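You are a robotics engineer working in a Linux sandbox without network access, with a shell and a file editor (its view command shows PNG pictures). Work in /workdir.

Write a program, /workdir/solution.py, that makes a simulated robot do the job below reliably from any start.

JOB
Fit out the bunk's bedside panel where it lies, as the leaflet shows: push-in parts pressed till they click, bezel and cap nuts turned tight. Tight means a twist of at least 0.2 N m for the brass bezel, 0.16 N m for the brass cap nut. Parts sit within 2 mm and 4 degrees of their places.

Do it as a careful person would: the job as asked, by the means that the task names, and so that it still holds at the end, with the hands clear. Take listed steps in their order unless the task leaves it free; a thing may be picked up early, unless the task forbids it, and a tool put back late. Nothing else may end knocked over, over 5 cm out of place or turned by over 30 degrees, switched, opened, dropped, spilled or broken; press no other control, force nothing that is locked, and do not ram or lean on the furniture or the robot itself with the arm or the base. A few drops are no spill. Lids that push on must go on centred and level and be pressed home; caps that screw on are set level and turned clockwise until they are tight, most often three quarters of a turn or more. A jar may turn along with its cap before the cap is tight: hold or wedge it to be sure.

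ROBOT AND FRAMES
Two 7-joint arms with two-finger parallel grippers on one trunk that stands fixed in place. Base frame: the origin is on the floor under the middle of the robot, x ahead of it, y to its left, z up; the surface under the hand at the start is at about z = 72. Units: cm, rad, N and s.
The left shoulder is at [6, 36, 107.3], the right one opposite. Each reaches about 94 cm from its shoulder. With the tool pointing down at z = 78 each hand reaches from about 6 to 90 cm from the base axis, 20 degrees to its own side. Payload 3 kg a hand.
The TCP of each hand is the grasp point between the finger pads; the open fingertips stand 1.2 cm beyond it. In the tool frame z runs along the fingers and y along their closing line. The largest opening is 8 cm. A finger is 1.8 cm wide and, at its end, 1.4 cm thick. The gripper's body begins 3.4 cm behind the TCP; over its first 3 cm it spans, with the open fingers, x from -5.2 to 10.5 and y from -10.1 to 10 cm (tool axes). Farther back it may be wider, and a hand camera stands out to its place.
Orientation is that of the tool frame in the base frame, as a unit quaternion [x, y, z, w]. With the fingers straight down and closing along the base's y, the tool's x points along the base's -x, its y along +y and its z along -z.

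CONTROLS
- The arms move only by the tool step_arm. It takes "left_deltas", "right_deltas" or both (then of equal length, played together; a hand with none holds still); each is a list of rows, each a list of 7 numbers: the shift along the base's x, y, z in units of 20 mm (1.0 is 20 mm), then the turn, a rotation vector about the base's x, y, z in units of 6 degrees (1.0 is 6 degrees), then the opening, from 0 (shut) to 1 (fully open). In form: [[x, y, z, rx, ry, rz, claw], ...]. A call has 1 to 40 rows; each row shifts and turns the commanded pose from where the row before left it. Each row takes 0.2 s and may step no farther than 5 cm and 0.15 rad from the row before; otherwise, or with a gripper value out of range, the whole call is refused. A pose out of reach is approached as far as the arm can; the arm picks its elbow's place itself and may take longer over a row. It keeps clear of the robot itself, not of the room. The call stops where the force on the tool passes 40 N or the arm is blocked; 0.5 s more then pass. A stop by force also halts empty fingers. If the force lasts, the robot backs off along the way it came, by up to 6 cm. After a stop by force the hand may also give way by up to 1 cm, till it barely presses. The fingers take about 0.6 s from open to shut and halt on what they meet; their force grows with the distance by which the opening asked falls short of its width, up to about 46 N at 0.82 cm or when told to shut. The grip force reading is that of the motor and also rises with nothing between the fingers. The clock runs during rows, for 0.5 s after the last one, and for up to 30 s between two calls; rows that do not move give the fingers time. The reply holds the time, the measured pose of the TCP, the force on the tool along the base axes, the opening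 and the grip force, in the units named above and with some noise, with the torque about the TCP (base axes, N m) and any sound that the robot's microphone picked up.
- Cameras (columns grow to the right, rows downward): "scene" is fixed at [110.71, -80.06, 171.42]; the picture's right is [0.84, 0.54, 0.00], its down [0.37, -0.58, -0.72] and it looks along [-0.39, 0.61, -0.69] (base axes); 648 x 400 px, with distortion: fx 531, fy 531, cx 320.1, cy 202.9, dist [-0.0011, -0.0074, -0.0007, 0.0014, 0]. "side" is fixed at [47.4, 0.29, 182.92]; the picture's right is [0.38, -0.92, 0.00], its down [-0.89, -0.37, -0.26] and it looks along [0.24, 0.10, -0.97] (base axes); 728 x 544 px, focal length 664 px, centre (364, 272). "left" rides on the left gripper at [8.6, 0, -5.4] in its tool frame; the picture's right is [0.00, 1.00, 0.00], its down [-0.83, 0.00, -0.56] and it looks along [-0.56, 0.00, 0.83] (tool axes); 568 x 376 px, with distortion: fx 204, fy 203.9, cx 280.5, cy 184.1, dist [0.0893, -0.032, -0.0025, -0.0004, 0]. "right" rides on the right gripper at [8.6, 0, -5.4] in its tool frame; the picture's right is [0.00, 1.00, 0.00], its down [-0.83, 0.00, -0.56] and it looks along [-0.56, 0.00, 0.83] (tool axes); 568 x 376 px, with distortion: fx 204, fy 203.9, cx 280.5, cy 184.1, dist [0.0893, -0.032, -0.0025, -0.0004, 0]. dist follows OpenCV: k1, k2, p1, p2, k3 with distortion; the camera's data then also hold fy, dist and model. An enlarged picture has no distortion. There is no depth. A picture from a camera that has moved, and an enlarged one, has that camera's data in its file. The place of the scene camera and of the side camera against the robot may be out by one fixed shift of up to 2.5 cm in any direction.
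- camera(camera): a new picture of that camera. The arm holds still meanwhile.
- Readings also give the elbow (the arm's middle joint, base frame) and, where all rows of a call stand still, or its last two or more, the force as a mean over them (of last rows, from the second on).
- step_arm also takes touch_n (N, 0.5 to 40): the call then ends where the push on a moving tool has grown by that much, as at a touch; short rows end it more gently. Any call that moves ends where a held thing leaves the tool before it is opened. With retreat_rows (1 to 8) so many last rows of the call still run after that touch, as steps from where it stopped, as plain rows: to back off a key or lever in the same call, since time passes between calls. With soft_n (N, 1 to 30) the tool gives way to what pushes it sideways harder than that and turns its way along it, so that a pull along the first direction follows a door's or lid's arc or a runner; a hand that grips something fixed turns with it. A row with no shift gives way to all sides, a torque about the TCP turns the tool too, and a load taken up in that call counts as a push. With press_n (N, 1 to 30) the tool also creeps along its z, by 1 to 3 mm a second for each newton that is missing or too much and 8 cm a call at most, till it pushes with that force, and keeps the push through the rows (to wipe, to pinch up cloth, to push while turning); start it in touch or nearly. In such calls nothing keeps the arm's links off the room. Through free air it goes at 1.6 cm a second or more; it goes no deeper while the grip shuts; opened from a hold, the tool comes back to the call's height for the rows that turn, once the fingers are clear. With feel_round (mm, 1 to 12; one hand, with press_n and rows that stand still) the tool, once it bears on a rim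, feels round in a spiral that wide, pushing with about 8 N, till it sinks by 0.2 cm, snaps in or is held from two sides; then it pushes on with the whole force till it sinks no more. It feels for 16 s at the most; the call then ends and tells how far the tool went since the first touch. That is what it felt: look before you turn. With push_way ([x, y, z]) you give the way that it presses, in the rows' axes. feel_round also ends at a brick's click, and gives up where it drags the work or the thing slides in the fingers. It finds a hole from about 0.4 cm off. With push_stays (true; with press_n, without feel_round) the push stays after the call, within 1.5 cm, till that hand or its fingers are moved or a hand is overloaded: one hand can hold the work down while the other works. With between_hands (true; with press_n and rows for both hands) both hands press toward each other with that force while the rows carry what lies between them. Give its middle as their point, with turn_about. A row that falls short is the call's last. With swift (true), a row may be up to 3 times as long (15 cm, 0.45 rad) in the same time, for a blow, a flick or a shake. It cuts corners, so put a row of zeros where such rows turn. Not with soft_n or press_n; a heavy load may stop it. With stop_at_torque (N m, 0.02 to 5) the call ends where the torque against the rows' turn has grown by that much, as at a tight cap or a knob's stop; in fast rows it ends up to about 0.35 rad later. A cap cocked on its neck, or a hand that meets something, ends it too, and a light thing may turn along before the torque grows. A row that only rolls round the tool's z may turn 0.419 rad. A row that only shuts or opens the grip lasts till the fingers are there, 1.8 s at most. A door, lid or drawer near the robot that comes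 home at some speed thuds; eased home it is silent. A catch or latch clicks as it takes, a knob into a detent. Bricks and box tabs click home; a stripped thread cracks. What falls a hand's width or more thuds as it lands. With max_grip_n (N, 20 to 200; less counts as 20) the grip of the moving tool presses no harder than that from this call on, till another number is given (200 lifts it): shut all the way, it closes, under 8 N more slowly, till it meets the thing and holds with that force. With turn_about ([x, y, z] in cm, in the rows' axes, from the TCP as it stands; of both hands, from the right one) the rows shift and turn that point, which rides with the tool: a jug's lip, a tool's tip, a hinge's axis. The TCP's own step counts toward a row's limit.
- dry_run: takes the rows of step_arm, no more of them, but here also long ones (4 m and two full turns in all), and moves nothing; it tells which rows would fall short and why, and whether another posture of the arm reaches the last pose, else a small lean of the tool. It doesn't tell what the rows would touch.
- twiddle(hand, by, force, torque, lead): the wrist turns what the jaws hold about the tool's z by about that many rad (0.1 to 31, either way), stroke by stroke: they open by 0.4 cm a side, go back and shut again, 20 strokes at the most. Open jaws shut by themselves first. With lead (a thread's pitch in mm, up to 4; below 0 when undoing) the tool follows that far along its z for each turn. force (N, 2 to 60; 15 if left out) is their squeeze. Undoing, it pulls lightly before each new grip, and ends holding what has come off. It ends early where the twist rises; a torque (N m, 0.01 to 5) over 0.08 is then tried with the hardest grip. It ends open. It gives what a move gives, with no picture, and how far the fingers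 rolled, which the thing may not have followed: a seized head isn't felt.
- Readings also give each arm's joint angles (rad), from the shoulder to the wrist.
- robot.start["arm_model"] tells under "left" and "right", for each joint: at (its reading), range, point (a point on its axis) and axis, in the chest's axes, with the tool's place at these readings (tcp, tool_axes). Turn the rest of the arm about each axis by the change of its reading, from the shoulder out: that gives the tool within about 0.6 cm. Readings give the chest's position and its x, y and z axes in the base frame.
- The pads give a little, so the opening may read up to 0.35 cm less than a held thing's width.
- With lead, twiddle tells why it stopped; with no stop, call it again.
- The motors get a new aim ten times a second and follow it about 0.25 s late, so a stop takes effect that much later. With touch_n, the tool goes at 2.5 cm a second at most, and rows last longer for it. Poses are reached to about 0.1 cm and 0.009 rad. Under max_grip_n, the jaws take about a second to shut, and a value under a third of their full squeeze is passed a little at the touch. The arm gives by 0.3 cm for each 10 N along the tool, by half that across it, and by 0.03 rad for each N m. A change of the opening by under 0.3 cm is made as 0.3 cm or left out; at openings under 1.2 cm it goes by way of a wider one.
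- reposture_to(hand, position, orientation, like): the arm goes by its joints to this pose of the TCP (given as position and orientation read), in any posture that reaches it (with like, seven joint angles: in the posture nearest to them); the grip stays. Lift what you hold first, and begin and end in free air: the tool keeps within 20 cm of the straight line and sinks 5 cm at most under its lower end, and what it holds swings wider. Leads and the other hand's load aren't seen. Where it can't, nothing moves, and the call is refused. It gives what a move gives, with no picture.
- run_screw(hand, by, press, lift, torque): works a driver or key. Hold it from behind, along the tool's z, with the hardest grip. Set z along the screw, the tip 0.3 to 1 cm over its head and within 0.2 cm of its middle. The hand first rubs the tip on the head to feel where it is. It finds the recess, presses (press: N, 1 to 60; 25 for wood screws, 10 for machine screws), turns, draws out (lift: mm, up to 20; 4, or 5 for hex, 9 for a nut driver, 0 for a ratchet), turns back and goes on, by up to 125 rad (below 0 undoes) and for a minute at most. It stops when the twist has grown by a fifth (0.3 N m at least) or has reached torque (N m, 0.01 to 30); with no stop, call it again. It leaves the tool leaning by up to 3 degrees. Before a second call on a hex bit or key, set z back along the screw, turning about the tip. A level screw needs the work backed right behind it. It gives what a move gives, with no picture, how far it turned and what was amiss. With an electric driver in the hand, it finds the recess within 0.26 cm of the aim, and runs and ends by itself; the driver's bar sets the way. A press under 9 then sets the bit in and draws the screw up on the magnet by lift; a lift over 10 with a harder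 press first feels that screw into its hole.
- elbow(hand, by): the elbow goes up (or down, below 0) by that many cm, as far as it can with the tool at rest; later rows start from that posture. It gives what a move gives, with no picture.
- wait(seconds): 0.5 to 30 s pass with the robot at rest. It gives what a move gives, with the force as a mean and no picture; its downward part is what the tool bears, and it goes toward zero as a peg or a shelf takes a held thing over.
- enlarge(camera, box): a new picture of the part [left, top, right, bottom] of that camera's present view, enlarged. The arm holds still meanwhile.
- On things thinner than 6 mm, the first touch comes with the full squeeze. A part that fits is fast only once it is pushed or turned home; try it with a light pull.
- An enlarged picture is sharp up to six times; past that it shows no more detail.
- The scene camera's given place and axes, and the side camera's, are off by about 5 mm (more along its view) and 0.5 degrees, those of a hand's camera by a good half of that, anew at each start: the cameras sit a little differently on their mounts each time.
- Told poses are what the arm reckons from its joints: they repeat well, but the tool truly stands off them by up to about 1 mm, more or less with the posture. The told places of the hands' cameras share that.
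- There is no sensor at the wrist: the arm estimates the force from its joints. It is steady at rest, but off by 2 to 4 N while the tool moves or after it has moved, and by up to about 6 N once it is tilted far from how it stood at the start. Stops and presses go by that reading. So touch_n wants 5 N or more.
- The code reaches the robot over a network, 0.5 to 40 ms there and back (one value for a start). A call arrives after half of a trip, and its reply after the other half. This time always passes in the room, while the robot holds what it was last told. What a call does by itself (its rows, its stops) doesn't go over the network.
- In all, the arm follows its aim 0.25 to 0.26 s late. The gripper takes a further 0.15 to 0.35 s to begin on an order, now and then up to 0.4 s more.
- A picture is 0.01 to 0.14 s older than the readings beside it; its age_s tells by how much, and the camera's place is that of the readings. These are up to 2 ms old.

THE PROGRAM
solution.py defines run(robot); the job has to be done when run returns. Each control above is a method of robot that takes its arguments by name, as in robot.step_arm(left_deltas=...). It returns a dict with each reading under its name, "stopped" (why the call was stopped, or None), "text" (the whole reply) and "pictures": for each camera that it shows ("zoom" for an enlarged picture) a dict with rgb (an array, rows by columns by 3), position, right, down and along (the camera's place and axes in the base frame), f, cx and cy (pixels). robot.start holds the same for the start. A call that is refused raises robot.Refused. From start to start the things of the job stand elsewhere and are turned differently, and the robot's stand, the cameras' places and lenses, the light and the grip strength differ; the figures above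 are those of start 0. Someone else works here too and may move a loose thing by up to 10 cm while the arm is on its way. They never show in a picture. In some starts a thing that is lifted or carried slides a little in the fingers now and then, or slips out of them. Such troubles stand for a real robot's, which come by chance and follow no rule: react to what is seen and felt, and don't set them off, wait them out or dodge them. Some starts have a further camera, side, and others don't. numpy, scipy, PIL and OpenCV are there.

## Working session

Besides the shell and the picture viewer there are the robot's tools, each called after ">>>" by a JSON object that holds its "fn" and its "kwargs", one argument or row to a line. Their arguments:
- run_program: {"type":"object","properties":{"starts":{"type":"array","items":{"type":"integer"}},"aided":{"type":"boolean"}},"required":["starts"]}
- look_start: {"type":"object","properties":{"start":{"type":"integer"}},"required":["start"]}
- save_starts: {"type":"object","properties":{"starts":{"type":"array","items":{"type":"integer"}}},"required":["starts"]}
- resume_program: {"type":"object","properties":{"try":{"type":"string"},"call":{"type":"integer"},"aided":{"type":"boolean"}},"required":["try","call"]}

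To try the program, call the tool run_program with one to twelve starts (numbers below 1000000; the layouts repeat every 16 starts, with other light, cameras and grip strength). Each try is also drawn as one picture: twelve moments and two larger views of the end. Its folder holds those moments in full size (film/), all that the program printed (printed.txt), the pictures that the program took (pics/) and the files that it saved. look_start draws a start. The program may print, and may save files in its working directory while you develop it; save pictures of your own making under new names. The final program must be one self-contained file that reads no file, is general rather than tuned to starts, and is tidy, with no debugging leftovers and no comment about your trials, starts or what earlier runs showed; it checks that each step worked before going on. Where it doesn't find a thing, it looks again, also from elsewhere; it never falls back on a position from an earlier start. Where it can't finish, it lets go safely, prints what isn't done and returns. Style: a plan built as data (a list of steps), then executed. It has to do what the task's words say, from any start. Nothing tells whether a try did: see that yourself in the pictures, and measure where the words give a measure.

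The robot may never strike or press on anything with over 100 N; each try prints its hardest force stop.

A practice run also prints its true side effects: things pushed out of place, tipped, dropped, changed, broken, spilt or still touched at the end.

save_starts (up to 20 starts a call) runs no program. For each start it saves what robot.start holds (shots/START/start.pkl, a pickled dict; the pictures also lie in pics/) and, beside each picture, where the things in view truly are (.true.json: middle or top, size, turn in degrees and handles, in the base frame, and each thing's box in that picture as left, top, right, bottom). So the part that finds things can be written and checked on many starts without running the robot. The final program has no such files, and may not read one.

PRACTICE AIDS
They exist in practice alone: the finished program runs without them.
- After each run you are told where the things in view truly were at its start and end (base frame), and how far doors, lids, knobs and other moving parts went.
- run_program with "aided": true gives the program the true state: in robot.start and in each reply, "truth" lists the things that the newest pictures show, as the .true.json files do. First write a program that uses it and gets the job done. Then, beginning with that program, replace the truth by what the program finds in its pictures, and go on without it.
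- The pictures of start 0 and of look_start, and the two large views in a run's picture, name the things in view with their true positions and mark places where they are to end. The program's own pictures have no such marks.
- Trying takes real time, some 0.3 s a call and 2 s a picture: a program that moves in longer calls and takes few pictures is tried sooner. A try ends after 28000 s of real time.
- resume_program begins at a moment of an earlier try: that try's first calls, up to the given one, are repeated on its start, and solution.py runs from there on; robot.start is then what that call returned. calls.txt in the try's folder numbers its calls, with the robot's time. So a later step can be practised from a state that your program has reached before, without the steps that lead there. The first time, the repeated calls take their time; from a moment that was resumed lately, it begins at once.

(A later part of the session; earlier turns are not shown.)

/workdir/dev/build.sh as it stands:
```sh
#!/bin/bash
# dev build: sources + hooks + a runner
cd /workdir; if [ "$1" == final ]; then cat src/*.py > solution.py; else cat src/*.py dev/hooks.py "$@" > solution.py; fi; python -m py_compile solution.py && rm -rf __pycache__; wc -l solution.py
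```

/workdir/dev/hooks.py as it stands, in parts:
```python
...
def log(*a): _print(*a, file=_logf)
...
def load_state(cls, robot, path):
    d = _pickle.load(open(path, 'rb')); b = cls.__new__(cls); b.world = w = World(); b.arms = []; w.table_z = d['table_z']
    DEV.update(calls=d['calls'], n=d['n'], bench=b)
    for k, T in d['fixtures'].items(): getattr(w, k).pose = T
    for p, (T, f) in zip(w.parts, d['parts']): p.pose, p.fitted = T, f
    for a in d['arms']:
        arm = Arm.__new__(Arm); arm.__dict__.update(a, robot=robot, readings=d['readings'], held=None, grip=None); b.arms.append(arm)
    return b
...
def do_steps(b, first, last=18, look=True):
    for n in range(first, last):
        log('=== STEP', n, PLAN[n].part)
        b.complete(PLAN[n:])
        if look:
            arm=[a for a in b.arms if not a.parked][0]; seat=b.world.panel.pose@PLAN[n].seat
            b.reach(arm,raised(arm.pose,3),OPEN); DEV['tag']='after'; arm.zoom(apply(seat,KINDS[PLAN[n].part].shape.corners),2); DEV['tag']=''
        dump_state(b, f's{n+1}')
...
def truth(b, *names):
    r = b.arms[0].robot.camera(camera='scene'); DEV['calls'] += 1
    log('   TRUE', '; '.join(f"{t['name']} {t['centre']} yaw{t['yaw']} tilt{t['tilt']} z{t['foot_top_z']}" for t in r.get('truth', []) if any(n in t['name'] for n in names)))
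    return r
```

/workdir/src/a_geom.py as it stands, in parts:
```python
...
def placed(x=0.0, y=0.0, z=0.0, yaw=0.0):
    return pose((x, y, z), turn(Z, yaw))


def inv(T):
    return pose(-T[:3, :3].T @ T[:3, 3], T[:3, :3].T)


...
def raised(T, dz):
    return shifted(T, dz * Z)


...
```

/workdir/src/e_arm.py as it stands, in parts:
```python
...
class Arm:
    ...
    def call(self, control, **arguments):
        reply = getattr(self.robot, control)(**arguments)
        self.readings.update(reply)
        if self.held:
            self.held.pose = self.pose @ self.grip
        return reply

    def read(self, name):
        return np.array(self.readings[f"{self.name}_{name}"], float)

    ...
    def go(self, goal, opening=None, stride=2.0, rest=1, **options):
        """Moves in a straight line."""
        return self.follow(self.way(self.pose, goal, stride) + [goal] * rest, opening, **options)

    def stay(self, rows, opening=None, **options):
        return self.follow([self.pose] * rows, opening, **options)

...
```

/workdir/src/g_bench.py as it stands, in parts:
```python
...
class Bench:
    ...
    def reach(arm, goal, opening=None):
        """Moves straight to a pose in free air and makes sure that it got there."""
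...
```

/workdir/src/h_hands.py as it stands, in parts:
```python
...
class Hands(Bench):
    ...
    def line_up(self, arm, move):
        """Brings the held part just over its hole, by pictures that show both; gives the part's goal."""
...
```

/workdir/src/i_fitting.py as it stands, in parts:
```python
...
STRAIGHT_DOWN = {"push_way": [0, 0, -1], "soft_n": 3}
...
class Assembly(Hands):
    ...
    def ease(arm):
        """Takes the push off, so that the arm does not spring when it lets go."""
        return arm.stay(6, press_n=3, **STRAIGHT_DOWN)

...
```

>>> {"fn": "resume_program", "kwargs": {
  "try": "013_start0",
  "call": 384,
  "aided": true
}}

```text
start 0: the program ran to its end; ended at 753 s after 47 calls; force stops 0; side effects: none; picture: runs/018_start0/film.png
truly, at the start (base frame, cm): opal lens middle [58.6, 42.6, 72.6], turned -104.0 degrees; ledge board middle [83.4, 38.5, 74.9], turned -90.0 degrees; book bar middle [56.7, 7.1, 72.5], turned 81.0 degrees; light can middle [67.7, 53.1, 73.9], turned -85.0 degrees; lamp module middle [90.2, 36.6, 73.4], turned 118.0 degrees; brass bezel middle [58.5, 33.9, 73.5], turned -46.0 degrees; mounting frame middle [63.4, -19.8, 73.7], turned 95.0 degrees; rocker insert middle [88.7, -9.1, 72.8], turned 8.0 degrees; charging insert middle [56.7, -28.8, 73.0], turned 135.0 degrees; dimmer insert middle [87.4, -22.7, 73.2], turned 33.0 degrees; switch cover middle [65.4, -34.6, 72.6], turned -88.0 degrees; dimmer knob middle [56.8, -36.3, 72.8], turned 116.0 degrees; left ledge bracket middle [75.9, 43.5, 76.7], turned -90.0 degrees; brass cap nut middle [85.6, -29.9, 72.9], turned 103.0 degrees; right ledge bracket middle [75.9, 33.5, 76.7], turned -90.0 degrees; brass cap nut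 middle [55.3, -9.9, 72.9], turned 173.0 degrees
truly, at the end (base frame, cm): opal lens middle [76.9, 17.1, 77.4], turned 61.0 degrees; ledge board middle [83.4, 38.5, 74.9], turned -90.0 degrees; book bar middle [56.7, 7.1, 72.5], turned 81.0 degrees; light can middle [76.9, 17.0, 74.6], turned 108.0 degrees; brass bezel middle [76.9, 17.0, 77.2], turned 54.0 degrees; rocker insert middle [77.4, 0.6, 75.4], turned -90.0 degrees; charging insert middle [77.4, -2.2, 75.4], turned -90.0 degrees; dimmer insert middle [77.4, -5.3, 75.9], turned -90.0 degrees; switch cover middle [77.4, -2.4, 75.7], turned -90.0 degrees; dimmer knob middle [77.4, -5.3, 77.6], turned 178.0 degrees; left ledge bracket middle [75.9, 43.5, 76.7], turned -90.0 degrees; brass cap nut middle [85.6, -29.9, 72.9], turned 103.0 degrees; right ledge bracket middle [75.9, 33.5, 76.7], turned -90.0 degrees; brass cap nut middle [55.3, -9.9, 72.9], turned 173.0 degrees; turned peg middle [76.7, -28.0, 73.0], turned 145.0 degrees; turned peg middle [75.6, -33.0, 73.0], turned -151.0 degrees
```

```bash
cd /workdir; tail -n +26 runs/018_start0/log.txt | sed "s/'push_way': \[0, 0, -1\]//; s/  */ /g; s/ #[0-9]* [0-9]*s l//; s/tilt0 //g; s/, , 'soft_n': 3//; s/'hand': 'left', //" | cut -c1-230
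```

```text
 step10 -> [76.98 16.97 77.88] y-44.8 t0.1 r0.1 w5.62 F[-1.7 -0.4 1.1] M[ 0.13 -0.28 -0.03] 
 step6 -> [76.97 16.97 77.86] y-45.0 t0.0 r0.3 w6.62 F[-2.2 1.1 1.7] M[-0.17 -0.33 0.15] 
 step6 -> [76.97 16.97 77.86] y-45.0 t0.0 r0.3 w6.62 F[-2.1 1. 1.8] M[-0.16 -0.31 0.15] 
 TRUE light can [76.9, 17.1, 74.6] yaw-178.0 z[72.7, 76.5]; brass bezel [76.9, 17.1, 77.4] yaw-151.0 z[75.9, 78.8]
 step3 -> [76.93 17.03 77.77] y-45.0 t0.0 r0.3 w6.62 F[-1.4 0.3 2.3] M[ 0.01 -0.11 -0.02] 
 twid0 {'by': 3, 'force': 8, 'torque': 0.3, 'lead': 2} -> [76.94 17.04 77.74] y-96.8 t0.2 r0.2 w7.10 F[-1.1 0.6 -0.6] M[-0.2 -0.11 -0.13] fingers rolled: 3.002|strokes: 3
 TRUE light can [76.9, 17.1, 74.6] yaw-178.0 z[72.7, 76.5]; brass bezel [76.9, 17.1, 77.3] yaw38.0 z[75.8, 78.8]
VARIANT light grip + press
 step8 {'max_grip_n': 20} -> [76.93 17.04 77.74] y-96.8 t0.2 r0.2 w5.60 F[-1.3 0.7 -0.7] M[-0.19 -0.12 -0.14] 
grip 18.2
 step6 {'press_n': 5} -> [76.94 17.04 77.74] y-96.8 t0.1 r0.3 w5.60 F[-4.2 1.6 5.1] M[-0.2 -0.08 -0.15] 
 step6 {'press_n': 10} -> [76.93 17.04 77.73] y-96.8 t0.2 r0.3 w5.60 F[-4.2 0.4 9.6] M[-0.17 -0.01 -0.14] 
 step6 {'press_n': 20} -> [76.93 17.02 77.46] y-96.8 t0.1 r0.5 w5.60 F[-4.5 1.2 19.1] M[-0.19 -0.05 -0.08] 
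 step6 {'press_n': 3} -> [76.91 17.03 77.46] y-96.8 t0.2 r0.4 w5.60 F[1.2 0.6 3.4] M[-0.2 -0.22 -0.06] 
 step4 -> [76.91 17.02 77.46] y-96.8 t0.2 r0.3 w6.60 F[-2.1 1.1 1. ] M[-0.19 -0.22 -0.07] 
 step3 -> [76.79 17.06 77.49] y-96.8 t-0.2 r-0.0 w6.60 F[-1.3 1.9 -0.9] M[-0.22 -0.14 -0.05] 
VARIANT grip force
 twid0 {'by': 1.5, 'force': 20, 'torque': 0.3, 'lead': 2} -> [76.9 17.04 77.48] y177.1 t-0.2 r-0.0 w7.10 F[-2.3 0. 0.9] M[-0.01 -0.23 -0.04] fingers rolled: 1.501|strokes: 2
 twid0 {'by': 1.5, 'force': 30, 'torque': 0.3, 'lead': 2} -> [76.98 17.05 77.4 ] y-149.1 t-0.0 r0.0 w7.10 F[-1.2 0.2 3. ] M[ 0.09 -0.07 -0.12] fingers rolled: 1.501|strokes: 2
 twid0 {'by': 1.5, 'force': 45, 'torque': 0.3, 'lead': 2} -> [76.93 17.02 77.36] y-175.1 t0.1 r0.1 w7.10 F[-1.4 2. 1.2] M[-0.2 -0.13 -0.08] fingers rolled: 1.501|strokes: 2
 twid0 {'by': 1.5, 'force': 60, 'torque': 0.3, 'lead': 2} -> [76.9 16.99 77.28] y-140.8 t0.4 r0.1 w7.10 F[-2.1 2.7 1.5] M[-0.25 -0.23 -0.16] fingers rolled: 1.501|strokes: 2
 TRUE light can [76.9, 17.0, 74.6] yaw108.0 z[72.7, 76.5]; brass bezel [76.9, 17.0, 77.2] yaw54.0 z[75.7, 78.6]
 step8 {'max_grip_n': 20} -> [76.9 16.99 77.28] y-140.8 t0.4 r0.1 w5.60 F[-2.1 2.4 1.5] M[-0.22 -0.22 -0.15] 
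grip 18.2
 step8 -> [76.9 16.99 77.28] y-140.8 t0.4 r0.1 w5.60 F[-2. 2.5 1.5] M[-0.23 -0.21 -0.15] 
 step4 -> [76.9 16.99 77.28] y-140.8 t0.4 r0.1 w6.60 F[-2. 2.6 1.4] M[-0.24 -0.22 -0.16] 
 step8 {'max_grip_n': 30} -> [76.91 16.99 77.28] y-140.8 t0.4 r0.1 w5.60 F[-2. 2.6 1.3] M[-0.28 -0.28 -0.11] 
grip 27.4
 step8 -> [76.91 16.99 77.28] y-140.8 t0.4 r0.1 w5.60 F[-1.8 2.3 1.1] M[-0.25 -0.27 -0.12] 
 step4 -> [76.91 16.99 77.28] y-140.8 t0.4 r0.1 w6.60 F[-2.1 2.6 1. ] M[-0.27 -0.28 -0.12] 
 step8 {'max_grip_n': 40} -> [76.91 16.99 77.28] y-140.8 t0.4 r0.1 w5.60 F[-2. 2.6 1.2] M[-0.28 -0.27 -0.12] 
grip 36.7
 step8 -> [76.91 16.99 77.28] y-140.8 t0.4 r0.1 w5.60 F[-2.3 2.6 1.2] M[-0.26 -0.3 -0.13] 
 step4 -> [76.91 16.99 77.28] y-140.8 t0.4 r0.1 w6.60 F[-2. 2.6 1.2] M[-0.27 -0.28 -0.12] 
 step8 {'max_grip_n': 200} -> [76.91 16.99 77.28] y-140.8 t0.4 r0.1 w5.60 F[-1.9 2.8 1.3] M[-0.29 -0.27 -0.12] 
grip 46.1
 step8 -> [76.91 16.99 77.28] y-140.8 t0.4 r0.1 w5.60 F[-2.1 2.6 1.2] M[-0.26 -0.28 -0.13] 
 step4 -> [76.91 16.99 77.28] y-140.8 t0.4 r0.1 w6.60 F[-1.9 2.7 1.2] M[-0.27 -0.26 -0.14] 
 TRUE light can [76.9, 17.0, 74.6] yaw108.0 z[72.7, 76.5]; brass bezel [76.9, 17.0, 77.2] yaw54.0 z[75.7, 78.6]
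STATE s10 after call 431
```

```bash
cd /workdir; python - <<'E'
s=open('dev/hooks.py').read()
s=s.replace("if any(n in t['name'] for n in names)))","if any(n in t['name'] for n in names)), [l for l in r['text'].split('\\n') if 'heard' in l] or '')")
open('dev/hooks.py','w').write(s)
E
cat > dev/r_x2.py <<'E'
def run(robot):
    b = load_state(Assembly, robot, '/workdir/runs/013_start0/s9.state')
    def fit(arm, move):
        tool = b.line_up(arm, move) @ inv(arm.grip)
        def c(r): truth(b,'can','bezel')
        arm.go(raised(tool,0.6),stride=0.3,rest=2); arm.stay(6,6.6); c(arm.stay(6))
        arm.go(raised(tool,0.45),rest=2)
        for f in (8,8,14,14,20,20,30,30,45,45,60,60,8,8):
            c(arm.call("twiddle", hand=arm.name, by=1.2, force=f, torque=0.3, lead=2))
    b.fit=fit
    do_steps(b,9,10,look=False)
E
dev/build.sh dev/r_x2.py
```

```text
1938 solution.py
```

>>> {"fn": "resume_program", "kwargs": {
  "try": "013_start0",
  "call": 384,
  "aided": true
}}

```text
start 0: the program ran to its end; ended at 833 s after 48 calls; force stops 0; side effects: none; picture: runs/019_start0/film.png
truly, at the start (base frame, cm): opal lens middle [58.6, 42.6, 72.6], turned -104.0 degrees; ledge board middle [83.4, 38.5, 74.9], turned -90.0 degrees; book bar middle [56.7, 7.1, 72.5], turned 81.0 degrees; light can middle [67.7, 53.1, 73.9], turned -85.0 degrees; lamp module middle [90.2, 36.6, 73.4], turned 118.0 degrees; brass bezel middle [58.5, 33.9, 73.5], turned -46.0 degrees; mounting frame middle [63.4, -19.8, 73.7], turned 95.0 degrees; rocker insert middle [88.7, -9.1, 72.8], turned 8.0 degrees; charging insert middle [56.7, -28.8, 73.0], turned 135.0 degrees; dimmer insert middle [87.4, -22.7, 73.2], turned 33.0 degrees; switch cover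 middle [65.4, -34.6, 72.6], turned -88.0 degrees; dimmer knob middle [56.8, -36.3, 72.8], turned 116.0 degrees; left ledge bracket middle [75.9, 43.5, 76.7], turned -90.0 degrees; brass cap nut middle [85.6, -29.9, 72.9], turned 103.0 degrees; right ledge bracket middle [75.9, 33.5, 76.7], turned -90.0 degrees; brass cap nut middle [55.3, -9.9, 72.9], turned 173.0 degrees
truly, at the end (base frame, cm): opal lens middle [76.9, 17.1, 77.6], turned -24.0 degrees; ledge board middle [83.4, 38.5, 74.9], turned -90.0 degrees; book bar middle [56.7, 7.1, 72.5], turned 81.0 degrees; light can middle [76.9, 17.0, 74.7], turned 23.0 degrees; brass bezel middle [76.9, 17.0, 77.5], turned 3.0 degrees; rocker insert middle [77.4, 0.6, 75.4], turned -90.0 degrees; charging insert middle [77.4, -2.2, 75.4], turned -90.0 degrees; dimmer insert middle [77.4, -5.3, 75.9], turned -90.0 degrees; switch cover middle [77.4, -2.4, 75.7], turned -90.0 degrees; dimmer knob middle [77.4, -5.3, 77.6], turned 178.0 degrees; left ledge bracket middle [75.9, 43.5, 76.7], turned -90.0 degrees; brass cap nut middle [85.6, -29.9, 72.9], turned 103.0 degrees; right ledge bracket middle [75.9, 33.5, 76.7], turned -90.0 degrees; brass cap nut middle [55.3, -9.9, 72.9], turned 173.0 degrees; turned peg middle [76.7, -28.0, 73.0], turned 145.0 degrees; turned peg middle [75.6, -33.0, 73.0], turned -151.0 degrees
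```

```bash
cd /workdir; tail -n +26 runs/019_start0/log.txt | sed "s/'push_way': \[0, 0, -1\]//; s/  */ /g; s/ #[0-9]* [0-9]*s l//; s/tilt0 //g; s/, , 'soft_n': 3//; s/'hand': 'left', //; s/, 'torque.*2} ->//" | cut -c1-230
```

```text
 step9 -> [76.95 17.02 77.92] y-45.0 t0.0 r0.5 w5.62 F[-0.8 -1. 1.1] M[ 0. -0.01 -0.04] 
 step6 -> [76.95 17.02 77.91] y-45.0 t0.0 r0.5 w6.62 F[-0.6 -1.1 1.9] M[ 0.02 0.02 -0.04] 
 step6 -> [76.95 17.02 77.91] y-45.0 t0.0 r0.5 w6.62 F[-0.8 -1.2 2. ] M[ 0.02 0.01 -0.05] 
 TRUE light can [76.9, 17.1, 74.6] yaw-178.0 z[72.7, 76.5]; brass bezel [76.9, 17.1, 77.4] yaw-151.0 z[75.9, 78.8] 
 step3 -> [76.95 17.02 77.81] y-44.7 t0.3 r0.4 w6.62 F[-0.3 0.3 3.8] M[ 0.08 -0.08 -0.15] 
 twid0 {'by': 1.2, 'force': 8 [76.91 16.99 77.79] y-76.0 t0.1 r0.6 w5.62 F[-3.6 1.4 0.3] M[-0.05 -0.35 -0.03] heard: pop|fingers rolled: 0.541|strokes: 1|stopped: it has come off its thread and is still held
 TRUE light can [76.9, 17.1, 74.6] yaw178.0 z[72.7, 76.5]; brass bezel [76.9, 17.1, 77.3] yaw178.0 z[75.9, 78.8] 
 twid0 {'by': 1.2, 'force': 8 [76.9 16.94 77.77] y-145.0 t-0.8 r0.5 w7.12 F[-1.4 -1.7 0.7] M[ 0.26 -0.17 -0.14] fingers rolled: 1.204|strokes: 2
 TRUE light can [76.9, 17.1, 74.7] yaw126.0 z[72.8, 76.6]; brass bezel [76.9, 17.1, 77.5] yaw108.0 z[76.0, 78.9] 
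 twid0 {'by': 1.2, 'force': 14 [76.9 16.95 77.75] y-152.9 t-0.5 r0.5 w7.15 F[-0.8 1.4 2.3] M[-0.09 0.11 -0.03] fingers rolled: 1.204|strokes: 2
 TRUE light can [77.0, 17.0, 74.7] yaw58.0 z[72.8, 76.6]; brass bezel [77.0, 17.0, 77.5] yaw40.0 z[76.0, 78.9] 
 twid0 {'by': 1.2, 'force': 14 [76.89 16.95 77.76] y-160.7 t-0.5 r0.5 w7.15 F[-2.2 0.9 1.5] M[-0.04 -0.15 0.01] fingers rolled: 1.204|strokes: 2
 TRUE light can [76.9, 17.0, 74.7] yaw-10.0 z[72.8, 76.6]; brass bezel [76.9, 17.0, 77.5] yaw-28.0 z[76.0, 78.9] 
 twid0 {'by': 1.2, 'force': 20 [76.93 17.02 77.81] y-168.7 t-0.6 r0.6 w7.15 F[-3.7 1.5 1.7] M[-0.14 -0.32 -0.16] fingers rolled: 1.204|strokes: 2
 TRUE light can [76.9, 17.0, 74.7] yaw-78.0 z[72.8, 76.6]; brass bezel [76.9, 17.0, 77.5] yaw-96.0 z[76.0, 78.9] 
 twid0 {'by': 1.2, 'force': 20 [76.86 16.97 77.8 ] y171.1 t-0.7 r0.3 w7.17 F[-0.7 0.7 0.9] M[-0.12 -0.03 -0.04] fingers rolled: 1.204|strokes: 2
 TRUE light can [76.9, 17.0, 74.7] yaw-147.0 z[72.8, 76.6]; brass bezel [76.9, 17.0, 77.5] yaw-165.0 z[76.0, 78.9] 
 twid0 {'by': 1.2, 'force': 30 [76.9 16.99 77.83] y-136.7 t-0.2 r1.1 w7.25 F[-1.3 1.2 1. ] M[-0.07 -0.16 -0.07] fingers rolled: 1.204|strokes: 2
 TRUE light can [76.9, 17.0, 74.7] yaw144.0 z[72.8, 76.6]; brass bezel [76.9, 17.0, 77.5] yaw126.0 z[76.0, 78.9] 
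 twid0 {'by': 1.2, 'force': 30 [76.88 17.05 77.88] y-144.8 t-0.1 r1.1 w7.25 F[-1.8 -0.2 0.8] M[-0.01 -0.16 -0.07] fingers rolled: 1.204|strokes: 2
 TRUE light can [76.9, 17.0, 74.7] yaw76.0 z[72.8, 76.6]; brass bezel [76.9, 17.0, 77.5] yaw57.0 z[76.0, 78.9] 
 twid0 {'by': 1.2, 'force': 45 [76.88 17.1 77.86] y-153.2 t-0.3 r1.4 w7.22 F[-2.7 2.3 1.9] M[-0.27 -0.32 -0.02] fingers rolled: 1.204|strokes: 2
 TRUE light can [76.9, 17.1, 74.7] yaw6.0 z[72.8, 76.6]; brass bezel [76.9, 17.1, 77.5] yaw-12.0 z[76.0, 78.9] 
 twid0 {'by': 1.2, 'force': 45 [76.86 17.11 77.94] y-161.4 t-0.3 r1.2 w7.20 F[-1.7 1.1 1.1] M[-0.04 -0.3 -0.07] fingers rolled: 1.204|strokes: 2
 TRUE light can [76.9, 17.1, 74.7] yaw-63.0 z[72.8, 76.6]; brass bezel [76.9, 17.1, 77.5] yaw-81.0 z[76.0, 78.9] 
 twid0 {'by': 1.2, 'force': 60 [76.81 17.02 77.94] y178.5 t-0.8 r0.6 w7.20 F[-2.5 -0.7 1. ] M[-0.01 -0.24 -0.02] fingers rolled: 1.204|strokes: 2
 TRUE light can [76.9, 17.1, 74.7] yaw-132.0 z[72.8, 76.6]; brass bezel [76.9, 17.1, 77.5] yaw-151.0 z[76.0, 78.9] 
 twid0 {'by': 1.2, 'force': 60 [76.82 17. 78. ] y-129.7 t0.2 r1.0 w7.30 F[-1.6 0.9 0.8] M[-0.12 -0.27 -0.04] fingers rolled: 1.204|strokes: 2
 TRUE light can [76.9, 17.1, 74.7] yaw160.0 z[72.8, 76.6]; brass bezel [76.9, 17.1, 77.5] yaw141.0 z[76.0, 78.9] 
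 twid0 {'by': 1.2, 'force': 8 [76.78 17.03 78.01] y-137.8 t0.3 r0.7 w7.30 F[-1.8 -0.9 -0.4] M[ 0.04 -0.22 -0.09] fingers rolled: 1.204|strokes: 2
 TRUE light can [76.9, 17.1, 74.7] yaw91.0 z[72.8, 76.6]; brass bezel [76.9, 17.1, 77.5] yaw72.0 z[76.0, 78.9] 
 twid0 {'by': 1.2, 'force': 8 [76.84 17.03 78.08] y-145.8 t0.2 r0.8 w7.30 F[-2. -0.6 1.1] M[-0.1 -0.24 -0.07] fingers rolled: 1.204|strokes: 2
 TRUE light can [76.9, 17.0, 74.7] yaw23.0 z[72.8, 76.6]; brass bezel [76.9, 17.0, 77.5] yaw3.0 z[76.0, 78.9] 
STATE s10 after call 432
```

```bash
cd /workdir; cat > dev/r_x2.py <<'E'
def run(robot):
    b = load_state(Assembly, robot, '/workdir/runs/013_start0/s9.state')
    def fit(arm, move):
        tool = b.line_up(arm, move) @ inv(arm.grip)
        def c(r): truth(b,'can','bezel')
        arm.go(raised(tool,0.6),stride=0.3,rest=2); arm.stay(6,6.6); arm.call('wait',seconds=30); c(0)
        log('VARIANT press with fingertips')
        b.reach(arm,raised(tool,3.5)); arm.stay(4,4.4); arm.go(raised(tool,2.5),stride=0.3,touch_n=6)
        for f in (4,8,12,20,30): arm.stay(6,press_n=f,**STRAIGHT_DOWN)
        b.ease(arm); b.reach(arm,raised(tool,3.5)); c(0); arm.stay(4,6.6); b.reach(arm,raised(tool,0.45)); arm.go(raised(tool,0.45),rest=2)
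        log('VARIANT turn under a push')
        for k in range(4):
            arm.stay(5,0); arm.stay(6,press_n=8,push_way=[0,0,-1]); c(0)
            arm.call('step_arm',left_deltas=[[0,0,0,0,0,-2,0]]*8,press_n=8,push_way=[0,0,-1],stop_at_torque=0.4); c(0)
            b.ease(arm); arm.stay(4,6.6); arm.call('wait',seconds=10)
            arm.call('step_arm',left_deltas=[[0,0,0,0,0,4,6.6/8]]*4); arm.go(raised(tool,0.45-0.055*(k+1)),rest=2); c(0)
    b.fit=fit
    do_steps(b,9,10,look=False)
E
dev/build.sh dev/r_x2.py
```

```text
1945 solution.py
```

>>> {"fn": "resume_program", "kwargs": {
  "try": "013_start0",
  "call": 384,
  "aided": true
}}

```text
start 0: the program ran to its end; ended at 767 s after 77 calls; force stops 0; side effects: none; picture: runs/020_start0/film.png
truly, at the start (base frame, cm): opal lens middle [58.6, 42.6, 72.6], turned -104.0 degrees; ledge board middle [83.4, 38.5, 74.9], turned -90.0 degrees; book bar middle [56.7, 7.1, 72.5], turned 81.0 degrees; light can middle [67.7, 53.1, 73.9], turned -85.0 degrees; lamp module middle [90.2, 36.6, 73.4], turned 118.0 degrees; brass bezel middle [58.5, 33.9, 73.5], turned -46.0 degrees; mounting frame middle [63.4, -19.8, 73.7], turned 95.0 degrees; rocker insert middle [88.7, -9.1, 72.8], turned 8.0 degrees; charging insert middle [56.7, -28.8, 73.0], turned 135.0 degrees; dimmer insert middle [87.4, -22.7, 73.2], turned 33.0 degrees; switch cover middle [65.4, -34.6, 72.6], turned -88.0 degrees; dimmer knob middle [56.8, -36.3, 72.8], turned 116.0 degrees; left ledge bracket middle [75.9, 43.5, 76.7], turned -90.0 degrees; brass cap nut middle [85.6, -29.9, 72.9], turned 103.0 degrees; right ledge bracket middle [75.9, 33.5, 76.7], turned -90.0 degrees; brass cap nut middle [55.3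, -9.9, 72.9], turned 173.0 degrees
truly, at the end (base frame, cm): opal lens middle [76.9, 17.1, 77.4], turned 135.0 degrees; ledge board middle [83.4, 38.5, 74.9], turned -90.0 degrees; book bar middle [56.7, 7.1, 72.5], turned 81.0 degrees; light can middle [76.9, 17.1, 74.6], turned -178.0 degrees; brass bezel middle [76.9, 17.1, 77.2], turned -173.0 degrees; rocker insert middle [77.4, 0.6, 75.4], turned -90.0 degrees; charging insert middle [77.4, -2.2, 75.4], turned -90.0 degrees; dimmer insert middle [77.5, -5.3, 75.9], turned -90.0 degrees; switch cover middle [77.4, -2.4, 75.7], turned -90.0 degrees; dimmer knob middle [77.5, -5.3, 77.6], turned 178.0 degrees; left ledge bracket middle [75.9, 43.5, 76.7], turned -90.0 degrees; brass cap nut middle [85.6, -29.9, 72.9], turned 103.0 degrees; right ledge bracket middle [75.9, 33.5, 76.7], turned -90.0 degrees; brass cap nut middle [55.3, -9.9, 72.9], turned 173.0 degrees; turned peg middle [76.7, -28.0, 73.0], turned 145.0 degrees; turned peg middle [75.6, -33.0, 73.0], turned -151.0 degrees
```

```bash
cd /workdir; tail -n +26 runs/020_start0/log.txt | sed "s/ M\[[^]]*\]//; s/'push_way': \[0, 0, -1\]//; s/  */ /g; s/ #[0-9]* [0-9]*s l//; s/tilt0 //g; s/, , 'soft_n': 3//; s/'hand': 'left', //; s/, 'torque.*2} ->//; s/\[7[67].., 17.., 7....\] //g" | cut -c1-200
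```

```text
 step10 -> [76.96 16.99 77.82] y-44.8 t0.1 r0.3 w5.62 F[-0.3 -0.4 1. ] 
 step6 -> [76.96 16.99 77.82] y-44.8 t0.1 r0.3 w6.62 F[-0.3 -0.5 2. ] 
 wait0 {'seconds': 30} -> [76.96 16.99 77.82] y-44.8 t0.1 r0.3 w6.62 F[-0.4 -0.5 1.9] 
 TRUE light can [76.9, 17.1, 74.6] yaw-178.0 z[72.7, 76.5]; brass bezel [76.9, 17.1, 77.4] yaw-151.0 z[75.9, 78.8] 
VARIANT press with fingertips
 step2 -> [77. 17.12 80.78] y-44.9 t-0.3 r0.0 w6.62 F[-3.9 -0.7 2.2] 
 step4 -> [77. 17.13 80.78] y-44.8 t-0.3 r0.0 w4.42 F[-3.8 -0.7 2.3] 
 step5 {'touch_n': 6} -> [76.93 17.02 80.1 ] y-45.3 t-0.0 r0.4 w4.42 F[-2.4 1.2 2.9] stopped in row 5 (left hand): TOUCH; 
 step6 {'press_n': 4} -> [76.93 17.02 80.09] y-45.3 t-0.0 r0.4 w4.42 F[-2.6 1.5 5.2] 
 step6 {'press_n': 8} -> [76.93 17.02 80.08] y-45.4 t0.0 r0.3 w4.42 F[-3.2 1.8 7.3] 
 step6 {'press_n': 12} -> [76.95 17.02 80.07] y-45.5 t0.1 r0.2 w4.42 F[-5.8 2.3 13.1] 
 step6 {'press_n': 20} -> [76.94 17.03 80.07] y-45.5 t0.2 r0.1 w4.42 F[-5. 2.2 20.9] 
 step6 {'press_n': 30} -> [76.98 17.03 80.07] y-45.5 t0.3 r-0.0 w4.40 F[-4. 0.4 28.8] heard: pop
 step6 {'press_n': 3} -> [76.73 17.1 80.06] y-45.5 t-0.3 r-0.1 w4.40 F[-2.8 1.1 3.7] heard: snap
 step2 -> [76.95 17.02 80.64] y-44.9 t-0.2 r0.3 w4.42 F[-4.1 1.9 0. ] 
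 TRUE light can [76.9, 17.1, 74.6] yaw-178.0 z[72.7, 76.5]; brass bezel [76.9, 17.1, 77.4] yaw-150.0 z[75.9, 78.8] 
 step4 -> [76.95 17.03 80.69] y-44.7 t-0.2 r0.3 w6.62 F[-3.5 2.2 1.1] 
 step2 -> [76.91 17.03 77.66] y-44.6 t-0.0 r0.1 w6.62 F[0.5 0.4 3.5] 
 step3 -> [76.94 17.02 77.71] y-45.2 t-0.0 r0.1 w6.62 F[-1.5 0.6 2.3] 
VARIANT turn under a push
 step5 -> [76.95 17.01 77.71] y-45.2 t0.1 r0.6 w5.60 F[-2.1 -0.2 -0.1] 
 step6 {'press_n': 8, } -> [76.95 17.01 77.71] y-45.2 t0.1 r0.6 w5.60 F[-5.9 0.6 7.6] 
 TRUE light can [76.9, 17.1, 74.6] yaw-178.0 z[72.7, 76.5]; brass bezel [76.9, 17.1, 77.4] yaw-150.0 z[75.9, 78.8] 
 step8 {'press_n': 8, , 'stop_at_torque': 0.4} -> [76.86 17.02 77.67] y-141.1 t0.0 r0.5 w5.60 F[-7.8 1.4 8.1] 
 TRUE light can [76.9, 17.1, 74.6] yaw-178.0 z[72.7, 76.5]; brass bezel [76.9, 17.1, 77.3] yaw114.0 z[75.8, 78.8] 
 step6 {'press_n': 3} -> [76.86 17.02 77.67] y-141.0 t-0.1 r0.5 w5.60 F[-2.2 1.6 2. ] 
 step4 -> [76.86 17.02 77.67] y-141.0 t-0.1 r0.5 w6.60 F[-2.4 1.9 1.8] 
 wait0 {'seconds': 10} -> [76.86 17.02 77.67] y-141.0 t-0.1 r0.5 w6.60 F[-2.3 2. 1.7] 
 step4 -> [76.78 17.05 77.68] y-44.8 t0.1 r0.3 w6.60 F[-0.8 0.1 1.4] 
 step3 -> [76.99 17.04 77.62] y-45.3 t0.1 r0.3 w6.60 F[-1.7 -0.7 -0.3] 
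 TRUE light can [76.9, 17.1, 74.6] yaw-178.0 z[72.7, 76.5]; brass bezel [76.9, 17.1, 77.3] yaw114.0 z[75.8, 78.8] 
 step5 -> [76.98 17.01 77.62] y-45.3 t0.1 r0.1 w5.72 F[-1.3 0.1 0. ] 
 step6 {'press_n': 8, } -> [76.98 17.01 77.61] y-45.3 t0.1 r0.1 w5.72 F[-4.9 0.7 7.6] 
 TRUE light can [76.9, 17.1, 74.6] yaw-178.0 z[72.7, 76.5]; brass bezel [76.9, 17.1, 77.3] yaw114.0 z[75.8, 78.8] 
 step8 {'press_n': 8, , 'stop_at_torque': 0.4} -> [76.9 17. 77.57] y-141.2 t0.2 r0.3 w5.72 F[-9.1 0.7 8.4] 
 TRUE light can [77.0, 17.1, 74.6] yaw-178.0 z[72.7, 76.5]; brass bezel [77.0, 17.1, 77.3] yaw18.0 z[75.8, 78.8] 
 step6 {'press_n': 3} -> [76.88 17.01 77.57] y-141.1 t0.1 r0.3 w5.72 F[-2.7 0.3 4.5] 
 step4 -> [76.83 17.01 77.5 ] y-141.1 t0.1 r0.3 w6.62 F[-1.8 1.2 1.6] 
 wait0 {'seconds': 10} -> [76.83 17.01 77.5 ] y-141.1 t0.1 r0.3 w6.62 F[-1.6 1.3 1.6] 
 step4 -> [76.85 16.97 77.52] y-44.9 t0.0 r0.3 w6.62 F[-1.7 -0.7 0.6] 
 step3 -> [76.92 17.06 77.59] y-45.4 t0.0 r0.3 w6.62 F[-3. -1. -0.3] 
 TRUE light can [76.9, 17.1, 74.6] yaw-178.0 z[72.7, 76.5]; brass bezel [76.9, 17.1, 77.3] yaw18.0 z[75.8, 78.8] 
 step5 -> [76.93 17.08 77.6 ] y-45.4 t0.0 r0.3 w5.78 F[-2.9 -1. -0.3] 
 step6 {'press_n': 8, } -> [76.93 17.08 77.59] y-45.4 t0.0 r0.3 w5.78 F[-7.3 0. 9. ] 
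 TRUE light can [76.9, 17.1, 74.6] yaw-178.0 z[72.7, 76.5]; brass bezel [76.9, 17.1, 77.3] yaw18.0 z[75.8, 78.7] 
 step8 {'press_n': 8, , 'stop_at_torque': 0.4} -> [76.94 17.07 77.56] y-141.5 t-0.0 r0.3 w5.78 F[-5.6 1.6 8.6] 
 TRUE light can [76.9, 17.1, 74.6] yaw-178.0 z[72.7, 76.5]; brass bezel [76.9, 17.1, 77.2] yaw-77.0 z[75.8, 78.7] 
 step6 {'press_n': 3} -> [76.94 17.07 77.56] y-141.5 t0.0 r0.4 w5.78 F[-0.1 -1.6 3.1] 
 step4 -> [76.89 17.09 77.45] y-141.5 t0.0 r0.4 w6.58 F[-1.6 -0.3 1.6] 
 wait0 {'seconds': 10} -> [76.89 17.09 77.45] y-141.5 t0.0 r0.4 w6.58 F[-1.6 -0.4 1.4] 
 step4 -> [76.86 17.11 77.44] y-44.8 t0.1 r0.1 w6.58 F[-2.6 1.6 0.3] 
 step3 -> [76.9 17.03 77.5 ] y-45.3 t0.1 r0.1 w6.58 F[-2.5 0.7 0.4] 
 TRUE light can [76.9, 17.1, 74.6] yaw-178.0 z[72.7, 76.5]; brass bezel [76.9, 17.1, 77.2] yaw-77.0 z[75.8, 78.7] 
 step5 -> [76.91 17.04 77.51] y-45.4 t0.2 r0.2 w5.80 F[-2.3 0.5 0.4] 
 step6 {'press_n': 8, } -> [76.91 17.04 77.5 ] y-45.4 t0.2 r0.2 w5.80 F[-6. 1.3 8. ] 
 TRUE light can [76.9, 17.1, 74.6] yaw-178.0 z[72.7, 76.5]; brass bezel [76.9, 17.1, 77.2] yaw-78.0 z[75.8, 78.7] 
 step8 {'press_n': 8, , 'stop_at_torque': 0.4} -> [76.9 17.04 77.47] y-141.1 t0.1 r0.2 w5.80 F[-7.2 2.7 9.6] 
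 TRUE light can [76.9, 17.1, 74.6] yaw-178.0 z[72.7, 76.5]; brass bezel [76.9, 17.1, 77.2] yaw-173.0 z[75.7, 78.7] 
 step6 {'press_n': 3} -> [76.9 17.04 77.47] y-141.1 t0.1 r0.2 w5.80 F[-3.2 2.2 4.3] 
 step4 -> [76.87 17.06 77.45] y-141.1 t0.1 r0.2 w6.60 F[-2.7 2.3 1.7] 
 wait0 {'seconds': 10} -> [76.87 17.05 77.45] y-141.1 t0.1 r0.2 w6.60 F[-2.7 2.5 1.8] 
 step4 -> [76.87 17.04 77.44] y-44.9 t-0.1 r0.2 w6.60 F[-3.2 0. 3.1] 
 step3 -> [76.88 17.02 77.46] y-45.3 t0.0 r0.3 w6.60 F[-2.6 0.2 3.6] 
 TRUE light can [76.9, 17.1, 74.6] yaw-178.0 z[72.7, 76.5]; brass bezel [76.9, 17.1, 77.2] yaw-173.0 z[75.7, 78.7] 
STATE s10 after call 461
```

```bash
cd /workdir; cat > dev/r_x2.py <<'E'
def run(robot):
    b = load_state(Assembly, robot, '/workdir/runs/020_start0/s10.state'); arm=b.arms[0]; home=arm.pose
    def c(r): truth(b,'can','bezel')
    for k in range(2):
        log('VARIANT push')
        arm.stay(5,0)
        for f in (8,12,16,22,30): arm.stay(8,press_n=f,**STRAIGHT_DOWN)
        b.ease(arm); c(0); arm.stay(4,6.6); arm.go(home,rest=3)
    log('VARIANT regrips')
    for k in range(6):
        arm.go(home@placed(0.1*(k%2),0.15*(k%3-1),0,7*k),rest=2); arm.stay(5,0); arm.stay(4,6.6)
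    c(0); arm.go(home,rest=3)
    log('VARIANT pull')
    arm.stay(5,0)
    for k in range(8):
        r=arm.call('step_arm',left_deltas=[[0,0,0.05,0,0,0,0]]+[[0]*7]*2)
        if 'pop' in r['text']: break
    c(0)
    for f in (5,10,16,22,30): arm.stay(8,press_n=f,**STRAIGHT_DOWN)
    b.ease(arm); c(0)
E
dev/build.sh dev/r_x2.py
```

```text
1947 solution.py
```

>>> {"fn": "resume_program", "kwargs": {
  "try": "020_start0",
  "call": 461,
  "aided": true
}}

```text
start 0: the program ran to its end; ended at 857 s after 57 calls; force stops 0; side effects: bed light bezel is still touched; picture: runs/021_start0/film.png
truly, at the start (base frame, cm): opal lens middle [58.6, 42.6, 72.6], turned -104.0 degrees; ledge board middle [83.4, 38.5, 74.9], turned -90.0 degrees; book bar middle [56.7, 7.1, 72.5], turned 81.0 degrees; light can middle [67.7, 53.1, 73.9], turned -85.0 degrees; lamp module middle [90.2, 36.6, 73.4], turned 118.0 degrees; brass bezel middle [58.5, 33.9, 73.5], turned -46.0 degrees; mounting frame middle [63.4, -19.8, 73.7], turned 95.0 degrees; rocker insert middle [88.7, -9.1, 72.8], turned 8.0 degrees; charging insert middle [56.7, -28.8, 73.0], turned 135.0 degrees; dimmer insert middle [87.4, -22.7, 73.2], turned 33.0 degrees; switch cover middle [65.4, -34.6, 72.6], turned -88.0 degrees; dimmer knob middle [56.8, -36.3, 72.8], turned 116.0 degrees; left ledge bracket middle [75.9, 43.5, 76.7], turned -90.0 degrees; brass cap nut middle [85.6, -29.9, 72.9], turned 103.0 degrees; right ledge bracket middle [75.9, 33.5, 76.7], turned -90.0 degrees; brass cap nut middle [55.3, -9.9, 72.9], turned 173.0 degrees
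truly, at the end (base frame, cm): opal lens middle [77.0, 17.0, 77.4], turned 136.0 degrees; ledge board middle [83.4, 38.5, 74.9], turned -90.0 degrees; book bar middle [56.7, 7.1, 72.5], turned 81.0 degrees; light can middle [76.9, 17.1, 74.6], turned -178.0 degrees; brass bezel middle [76.9, 17.1, 77.2], turned -171.0 degrees; rocker insert middle [77.4, 0.5, 75.4], turned -90.0 degrees; charging insert middle [77.4, -2.3, 75.4], turned -90.0 degrees; dimmer insert middle [77.4, -5.4, 75.9], turned -90.0 degrees; switch cover middle [77.4, -2.5, 75.7], turned -90.0 degrees; dimmer knob middle [77.4, -5.4, 77.6], turned 178.0 degrees; left ledge bracket middle [75.9, 43.5, 76.7], turned -90.0 degrees; brass cap nut middle [85.6, -29.9, 72.9], turned 103.0 degrees; right ledge bracket middle [75.9, 33.5, 76.7], turned -90.0 degrees; brass cap nut middle [55.3, -9.9, 72.9], turned 173.0 degrees; turned peg middle [76.7, -28.0, 73.0], turned 145.0 degrees; turned peg middle [75.6, -33.0, 73.0], turned -151.0 degrees
```

```bash
cd /workdir; cat runs/021_start0/log.txt | sed "s/ M\[[^]]*\]//; s/'push_way': \[0, 0, -1\]//; s/  */ /g; s/ #[0-9]* [0-9]*s l//; s/tilt0 //g; s/, , 'soft_n': 3//; s/'hand': 'left', //; s/, 'torque.*2} ->//; s/\[7[67].., 17.., 7....\] //g" | cut -c1-200
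```

```text
VARIANT push
 step5 -> [76.9 17.02 77.48] y-45.3 t0.0 r0.3 w5.72 F[-2.3 0.5 3.7] 
 step8 {'press_n': 8} -> [76.9 17.02 77.48] y-45.3 t0.0 r0.3 w5.72 F[-4.8 1.2 9.3] 
 step8 {'press_n': 12} -> [76.9 17.02 77.48] y-45.3 t0.0 r0.3 w5.72 F[-4.2 -0.1 12.5] 
 step8 {'press_n': 16} -> [76.9 17.02 77.48] y-45.3 t0.1 r0.1 w5.72 F[-2.9 0.8 15.6] 
 step8 {'press_n': 22} -> [76.9 17.02 77.48] y-45.3 t0.2 r0.2 w5.72 F[-4. 0.1 22.5] 
 step8 {'press_n': 30} -> [76.91 17.02 77.47] y-45.3 t0.2 r0.2 w5.72 F[-3.5 0.1 28.6] 
 step6 {'press_n': 3} -> [76.9 17.02 77.48] y-45.3 t-0.0 r0.1 w5.72 F[-0.3 -1.4 3.6] 
 TRUE light can [76.9, 17.1, 74.6] yaw-178.0 z[72.7, 76.5]; brass bezel [76.9, 17.1, 77.2] yaw-174.0 z[75.7, 78.7] 
 step4 -> [76.84 17.12 77.47] y-45.3 t-0.0 r0.1 w6.62 F[-2.2 0.6 2.5] 
 step4 -> [76.89 16.98 77.47] y-45.3 t-0.0 r0.1 w6.62 F[-2.9 1.5 2.8] 
VARIANT push
 step5 -> [76.9 16.99 77.47] y-45.3 t-0.0 r0.1 w5.72 F[-3. 1.4 2.5] 
 step8 {'press_n': 8} -> [76.9 16.99 77.47] y-45.3 t-0.0 r0.1 w5.72 F[-5.8 2.3 8. ] 
 step8 {'press_n': 12} -> [76.9 16.99 77.47] y-45.2 t0.1 r0.0 w5.72 F[-4.4 3.1 11.3] 
 step8 {'press_n': 16} -> [76.9 16.99 77.47] y-45.2 t0.1 r0.0 w5.72 F[-4.4 2. 16.1] 
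 step8 {'press_n': 22} -> [76.91 16.99 77.47] y-45.2 t0.1 r0.0 w5.72 F[-4.2 1.8 22. ] 
 step8 {'press_n': 30} -> [76.91 16.99 77.46] y-45.2 t0.1 r0.0 w5.72 F[-6.5 1.5 30.9] 
 step6 {'press_n': 3} -> [76.9 16.99 77.47] y-45.2 t0.1 r0.0 w5.72 F[-0.8 -0.5 4.1] 
 TRUE light can [76.9, 17.1, 74.6] yaw-178.0 z[72.7, 76.5]; brass bezel [76.9, 17.1, 77.2] yaw-174.0 z[75.7, 78.7] 
 step4 -> [76.91 16.99 77.47] y-45.2 t-0.0 r0.1 w6.62 F[-3.6 0.9 2. ] 
 step4 -> [76.76 17.02 77.36] y-45.2 t-0.0 r0.1 w6.62 F[-2.5 0.5 2. ] 
VARIANT regrips
 step3 -> [76.82 16.94 77.46] y-45.2 t-0.0 r0.1 w6.62 F[-2.1 0.1 1. ] 
 step5 -> [76.85 16.99 77.47] y-45.0 t-0.0 r0.1 w5.72 F[0.7 1. 0.6] 
 step4 -> [76.78 16.95 77.49] y-45.0 t-0.0 r0.1 w6.62 F[-2.3 0.9 1. ] 
 step3 -> [76.82 17.06 77.48] y-52.5 t0.0 r0.3 w6.62 F[-2.1 1.5 0.4] 
 step5 -> [76.82 17.06 77.48] y-52.5 t0.0 r0.3 w5.80 F[-2. 1.1 0.1] 
 step4 -> [76.82 17.07 77.48] y-52.5 t0.0 r0.3 w6.60 F[-1.9 1.3 0.2] 
 step3 -> [76.95 17.14 77.43] y-59.2 t0.0 r0.2 w6.60 F[-2.1 0.3 -0.5] 
 step5 -> [76.92 17.12 77.42] y-59.2 t-0.0 r0.0 w5.78 F[-5.3 0. 0.3] 
 step4 -> [76.99 17.16 77.42] y-59.2 t-0.1 r0.5 w6.58 F[-1.2 -0.3 0.2] 
 step3 -> [76.68 16.94 77.43] y-66.4 t-0.1 r0.1 w6.58 F[-1. -0.1 0.9] 
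 step5 -> [76.83 17.07 77.43] y-66.3 t-0.1 r0.2 w5.60 F[3.2 0.7 1. ] 
 step4 -> [76.83 17.07 77.43] y-66.3 t-0.1 r0.2 w6.60 F[-2.5 -0.3 0.9] 
 step3 -> [76.79 16.93 77.49] y-73.3 t-0.1 r0.2 w6.60 F[-3.2 2. 1.5] 
 step5 -> [76.85 16.97 77.51] y-73.2 t-0.2 r0.3 w5.75 F[0.2 3.6 2.2] 
 step4 -> [76.71 16.89 77.5 ] y-73.2 t-0.2 r0.3 w6.65 F[-2.9 3.4 2.2] 
 step3 -> [76.94 17.19 77.49] y-80.4 t-0.2 r0.3 w6.65 F[-1.8 2.3 0.3] 
 step5 -> [76.91 17.19 77.49] y-80.4 t-0.2 r0.1 w5.80 F[-2.3 2. 0.7] 
 step4 -> [76.91 17.19 77.49] y-80.4 t-0.2 r0.1 w6.60 F[-2. 2.1 0.6] 
 TRUE light can [77.0, 17.0, 74.6] yaw-178.0 z[72.7, 76.5]; brass bezel [77.0, 17.0, 77.2] yaw-171.0 z[75.7, 78.7] 
 step8 -> [76.89 17.04 77.43] y-45.2 t0.3 r0.2 w6.60 F[-1.3 -0.2 -0.4] 
VARIANT pull
 step5 -> [76.88 17.03 77.43] y-45.3 t0.3 r0.1 w5.75 F[-1.6 -0.2 -0.8] 
 step3 -> [76.88 17.03 77.43] y-45.3 t0.3 r0.1 w5.75 F[-1. -0.4 -3.2] 
 step3 -> [76.87 17.04 77.43] y-45.2 t0.3 r0.1 w5.75 F[-2.1 -0.5 -6.3] 
 step3 -> [76.88 17.05 77.51] y-45.2 t0.2 r0.2 w5.75 F[-1.6 -0.6 -6.9] 
 step3 -> [76.88 17.05 77.52] y-45.2 t0.2 r0.2 w5.75 F[-1.8 -0.3 -7. ] 
 step3 -> [76.87 17.05 77.66] y-45.2 t0.1 r0.4 w5.75 F[ -2.2 0. -10.1] 
 step3 -> [76.86 17.05 77.75] y-45.2 t0.0 r0.5 w5.75 F[ -2.8 0.9 -10.7] 
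 step3 -> [76.84 17.07 77.82] y-45.2 t-0.0 r0.6 w5.75 F[ -3.2 -0.2 -10.8] 
 step3 -> [76.85 17.07 77.91] y-45.2 t-0.1 r0.7 w5.75 F[ -3. -0.3 -10.4] 
 TRUE light can [76.9, 17.0, 75.1] yaw-178.0 tilt1 z[73.1, 77.0]; brass bezel [76.9, 17.0, 77.7] yaw-172.0 tilt1 z[76.2, 79.2] 
 step8 {'press_n': 5} -> [76.92 17.13 77.43] y-44.8 t0.5 r-0.0 w5.75 F[-1.5 2.3 5.5] 
 step8 {'press_n': 10} -> [76.92 17.13 77.43] y-44.8 t0.4 r0.0 w5.75 F[-1.6 1.8 8.5] 
 step8 {'press_n': 16} -> [76.92 17.13 77.42] y-44.8 t0.5 r-0.0 w5.75 F[-2.8 0.8 15.8] 
 step8 {'press_n': 22} -> [76.92 17.13 77.42] y-44.8 t0.5 r-0.0 w5.75 F[-3.1 2.1 22.5] 
 step8 {'press_n': 30} -> [76.92 17.13 77.42] y-44.8 t0.6 r0.0 w5.75 F[-4.2 1.1 29.5] 
 step6 {'press_n': 3} -> [76.82 17.13 77.4 ] y-44.7 t0.5 r-0.0 w5.75 F[2.7 1.4 4.6] 
 TRUE light can [76.9, 17.1, 74.6] yaw-178.0 z[72.7, 76.5]; brass bezel [76.9, 17.1, 77.2] yaw-171.0 z[75.7, 78.7] 
```

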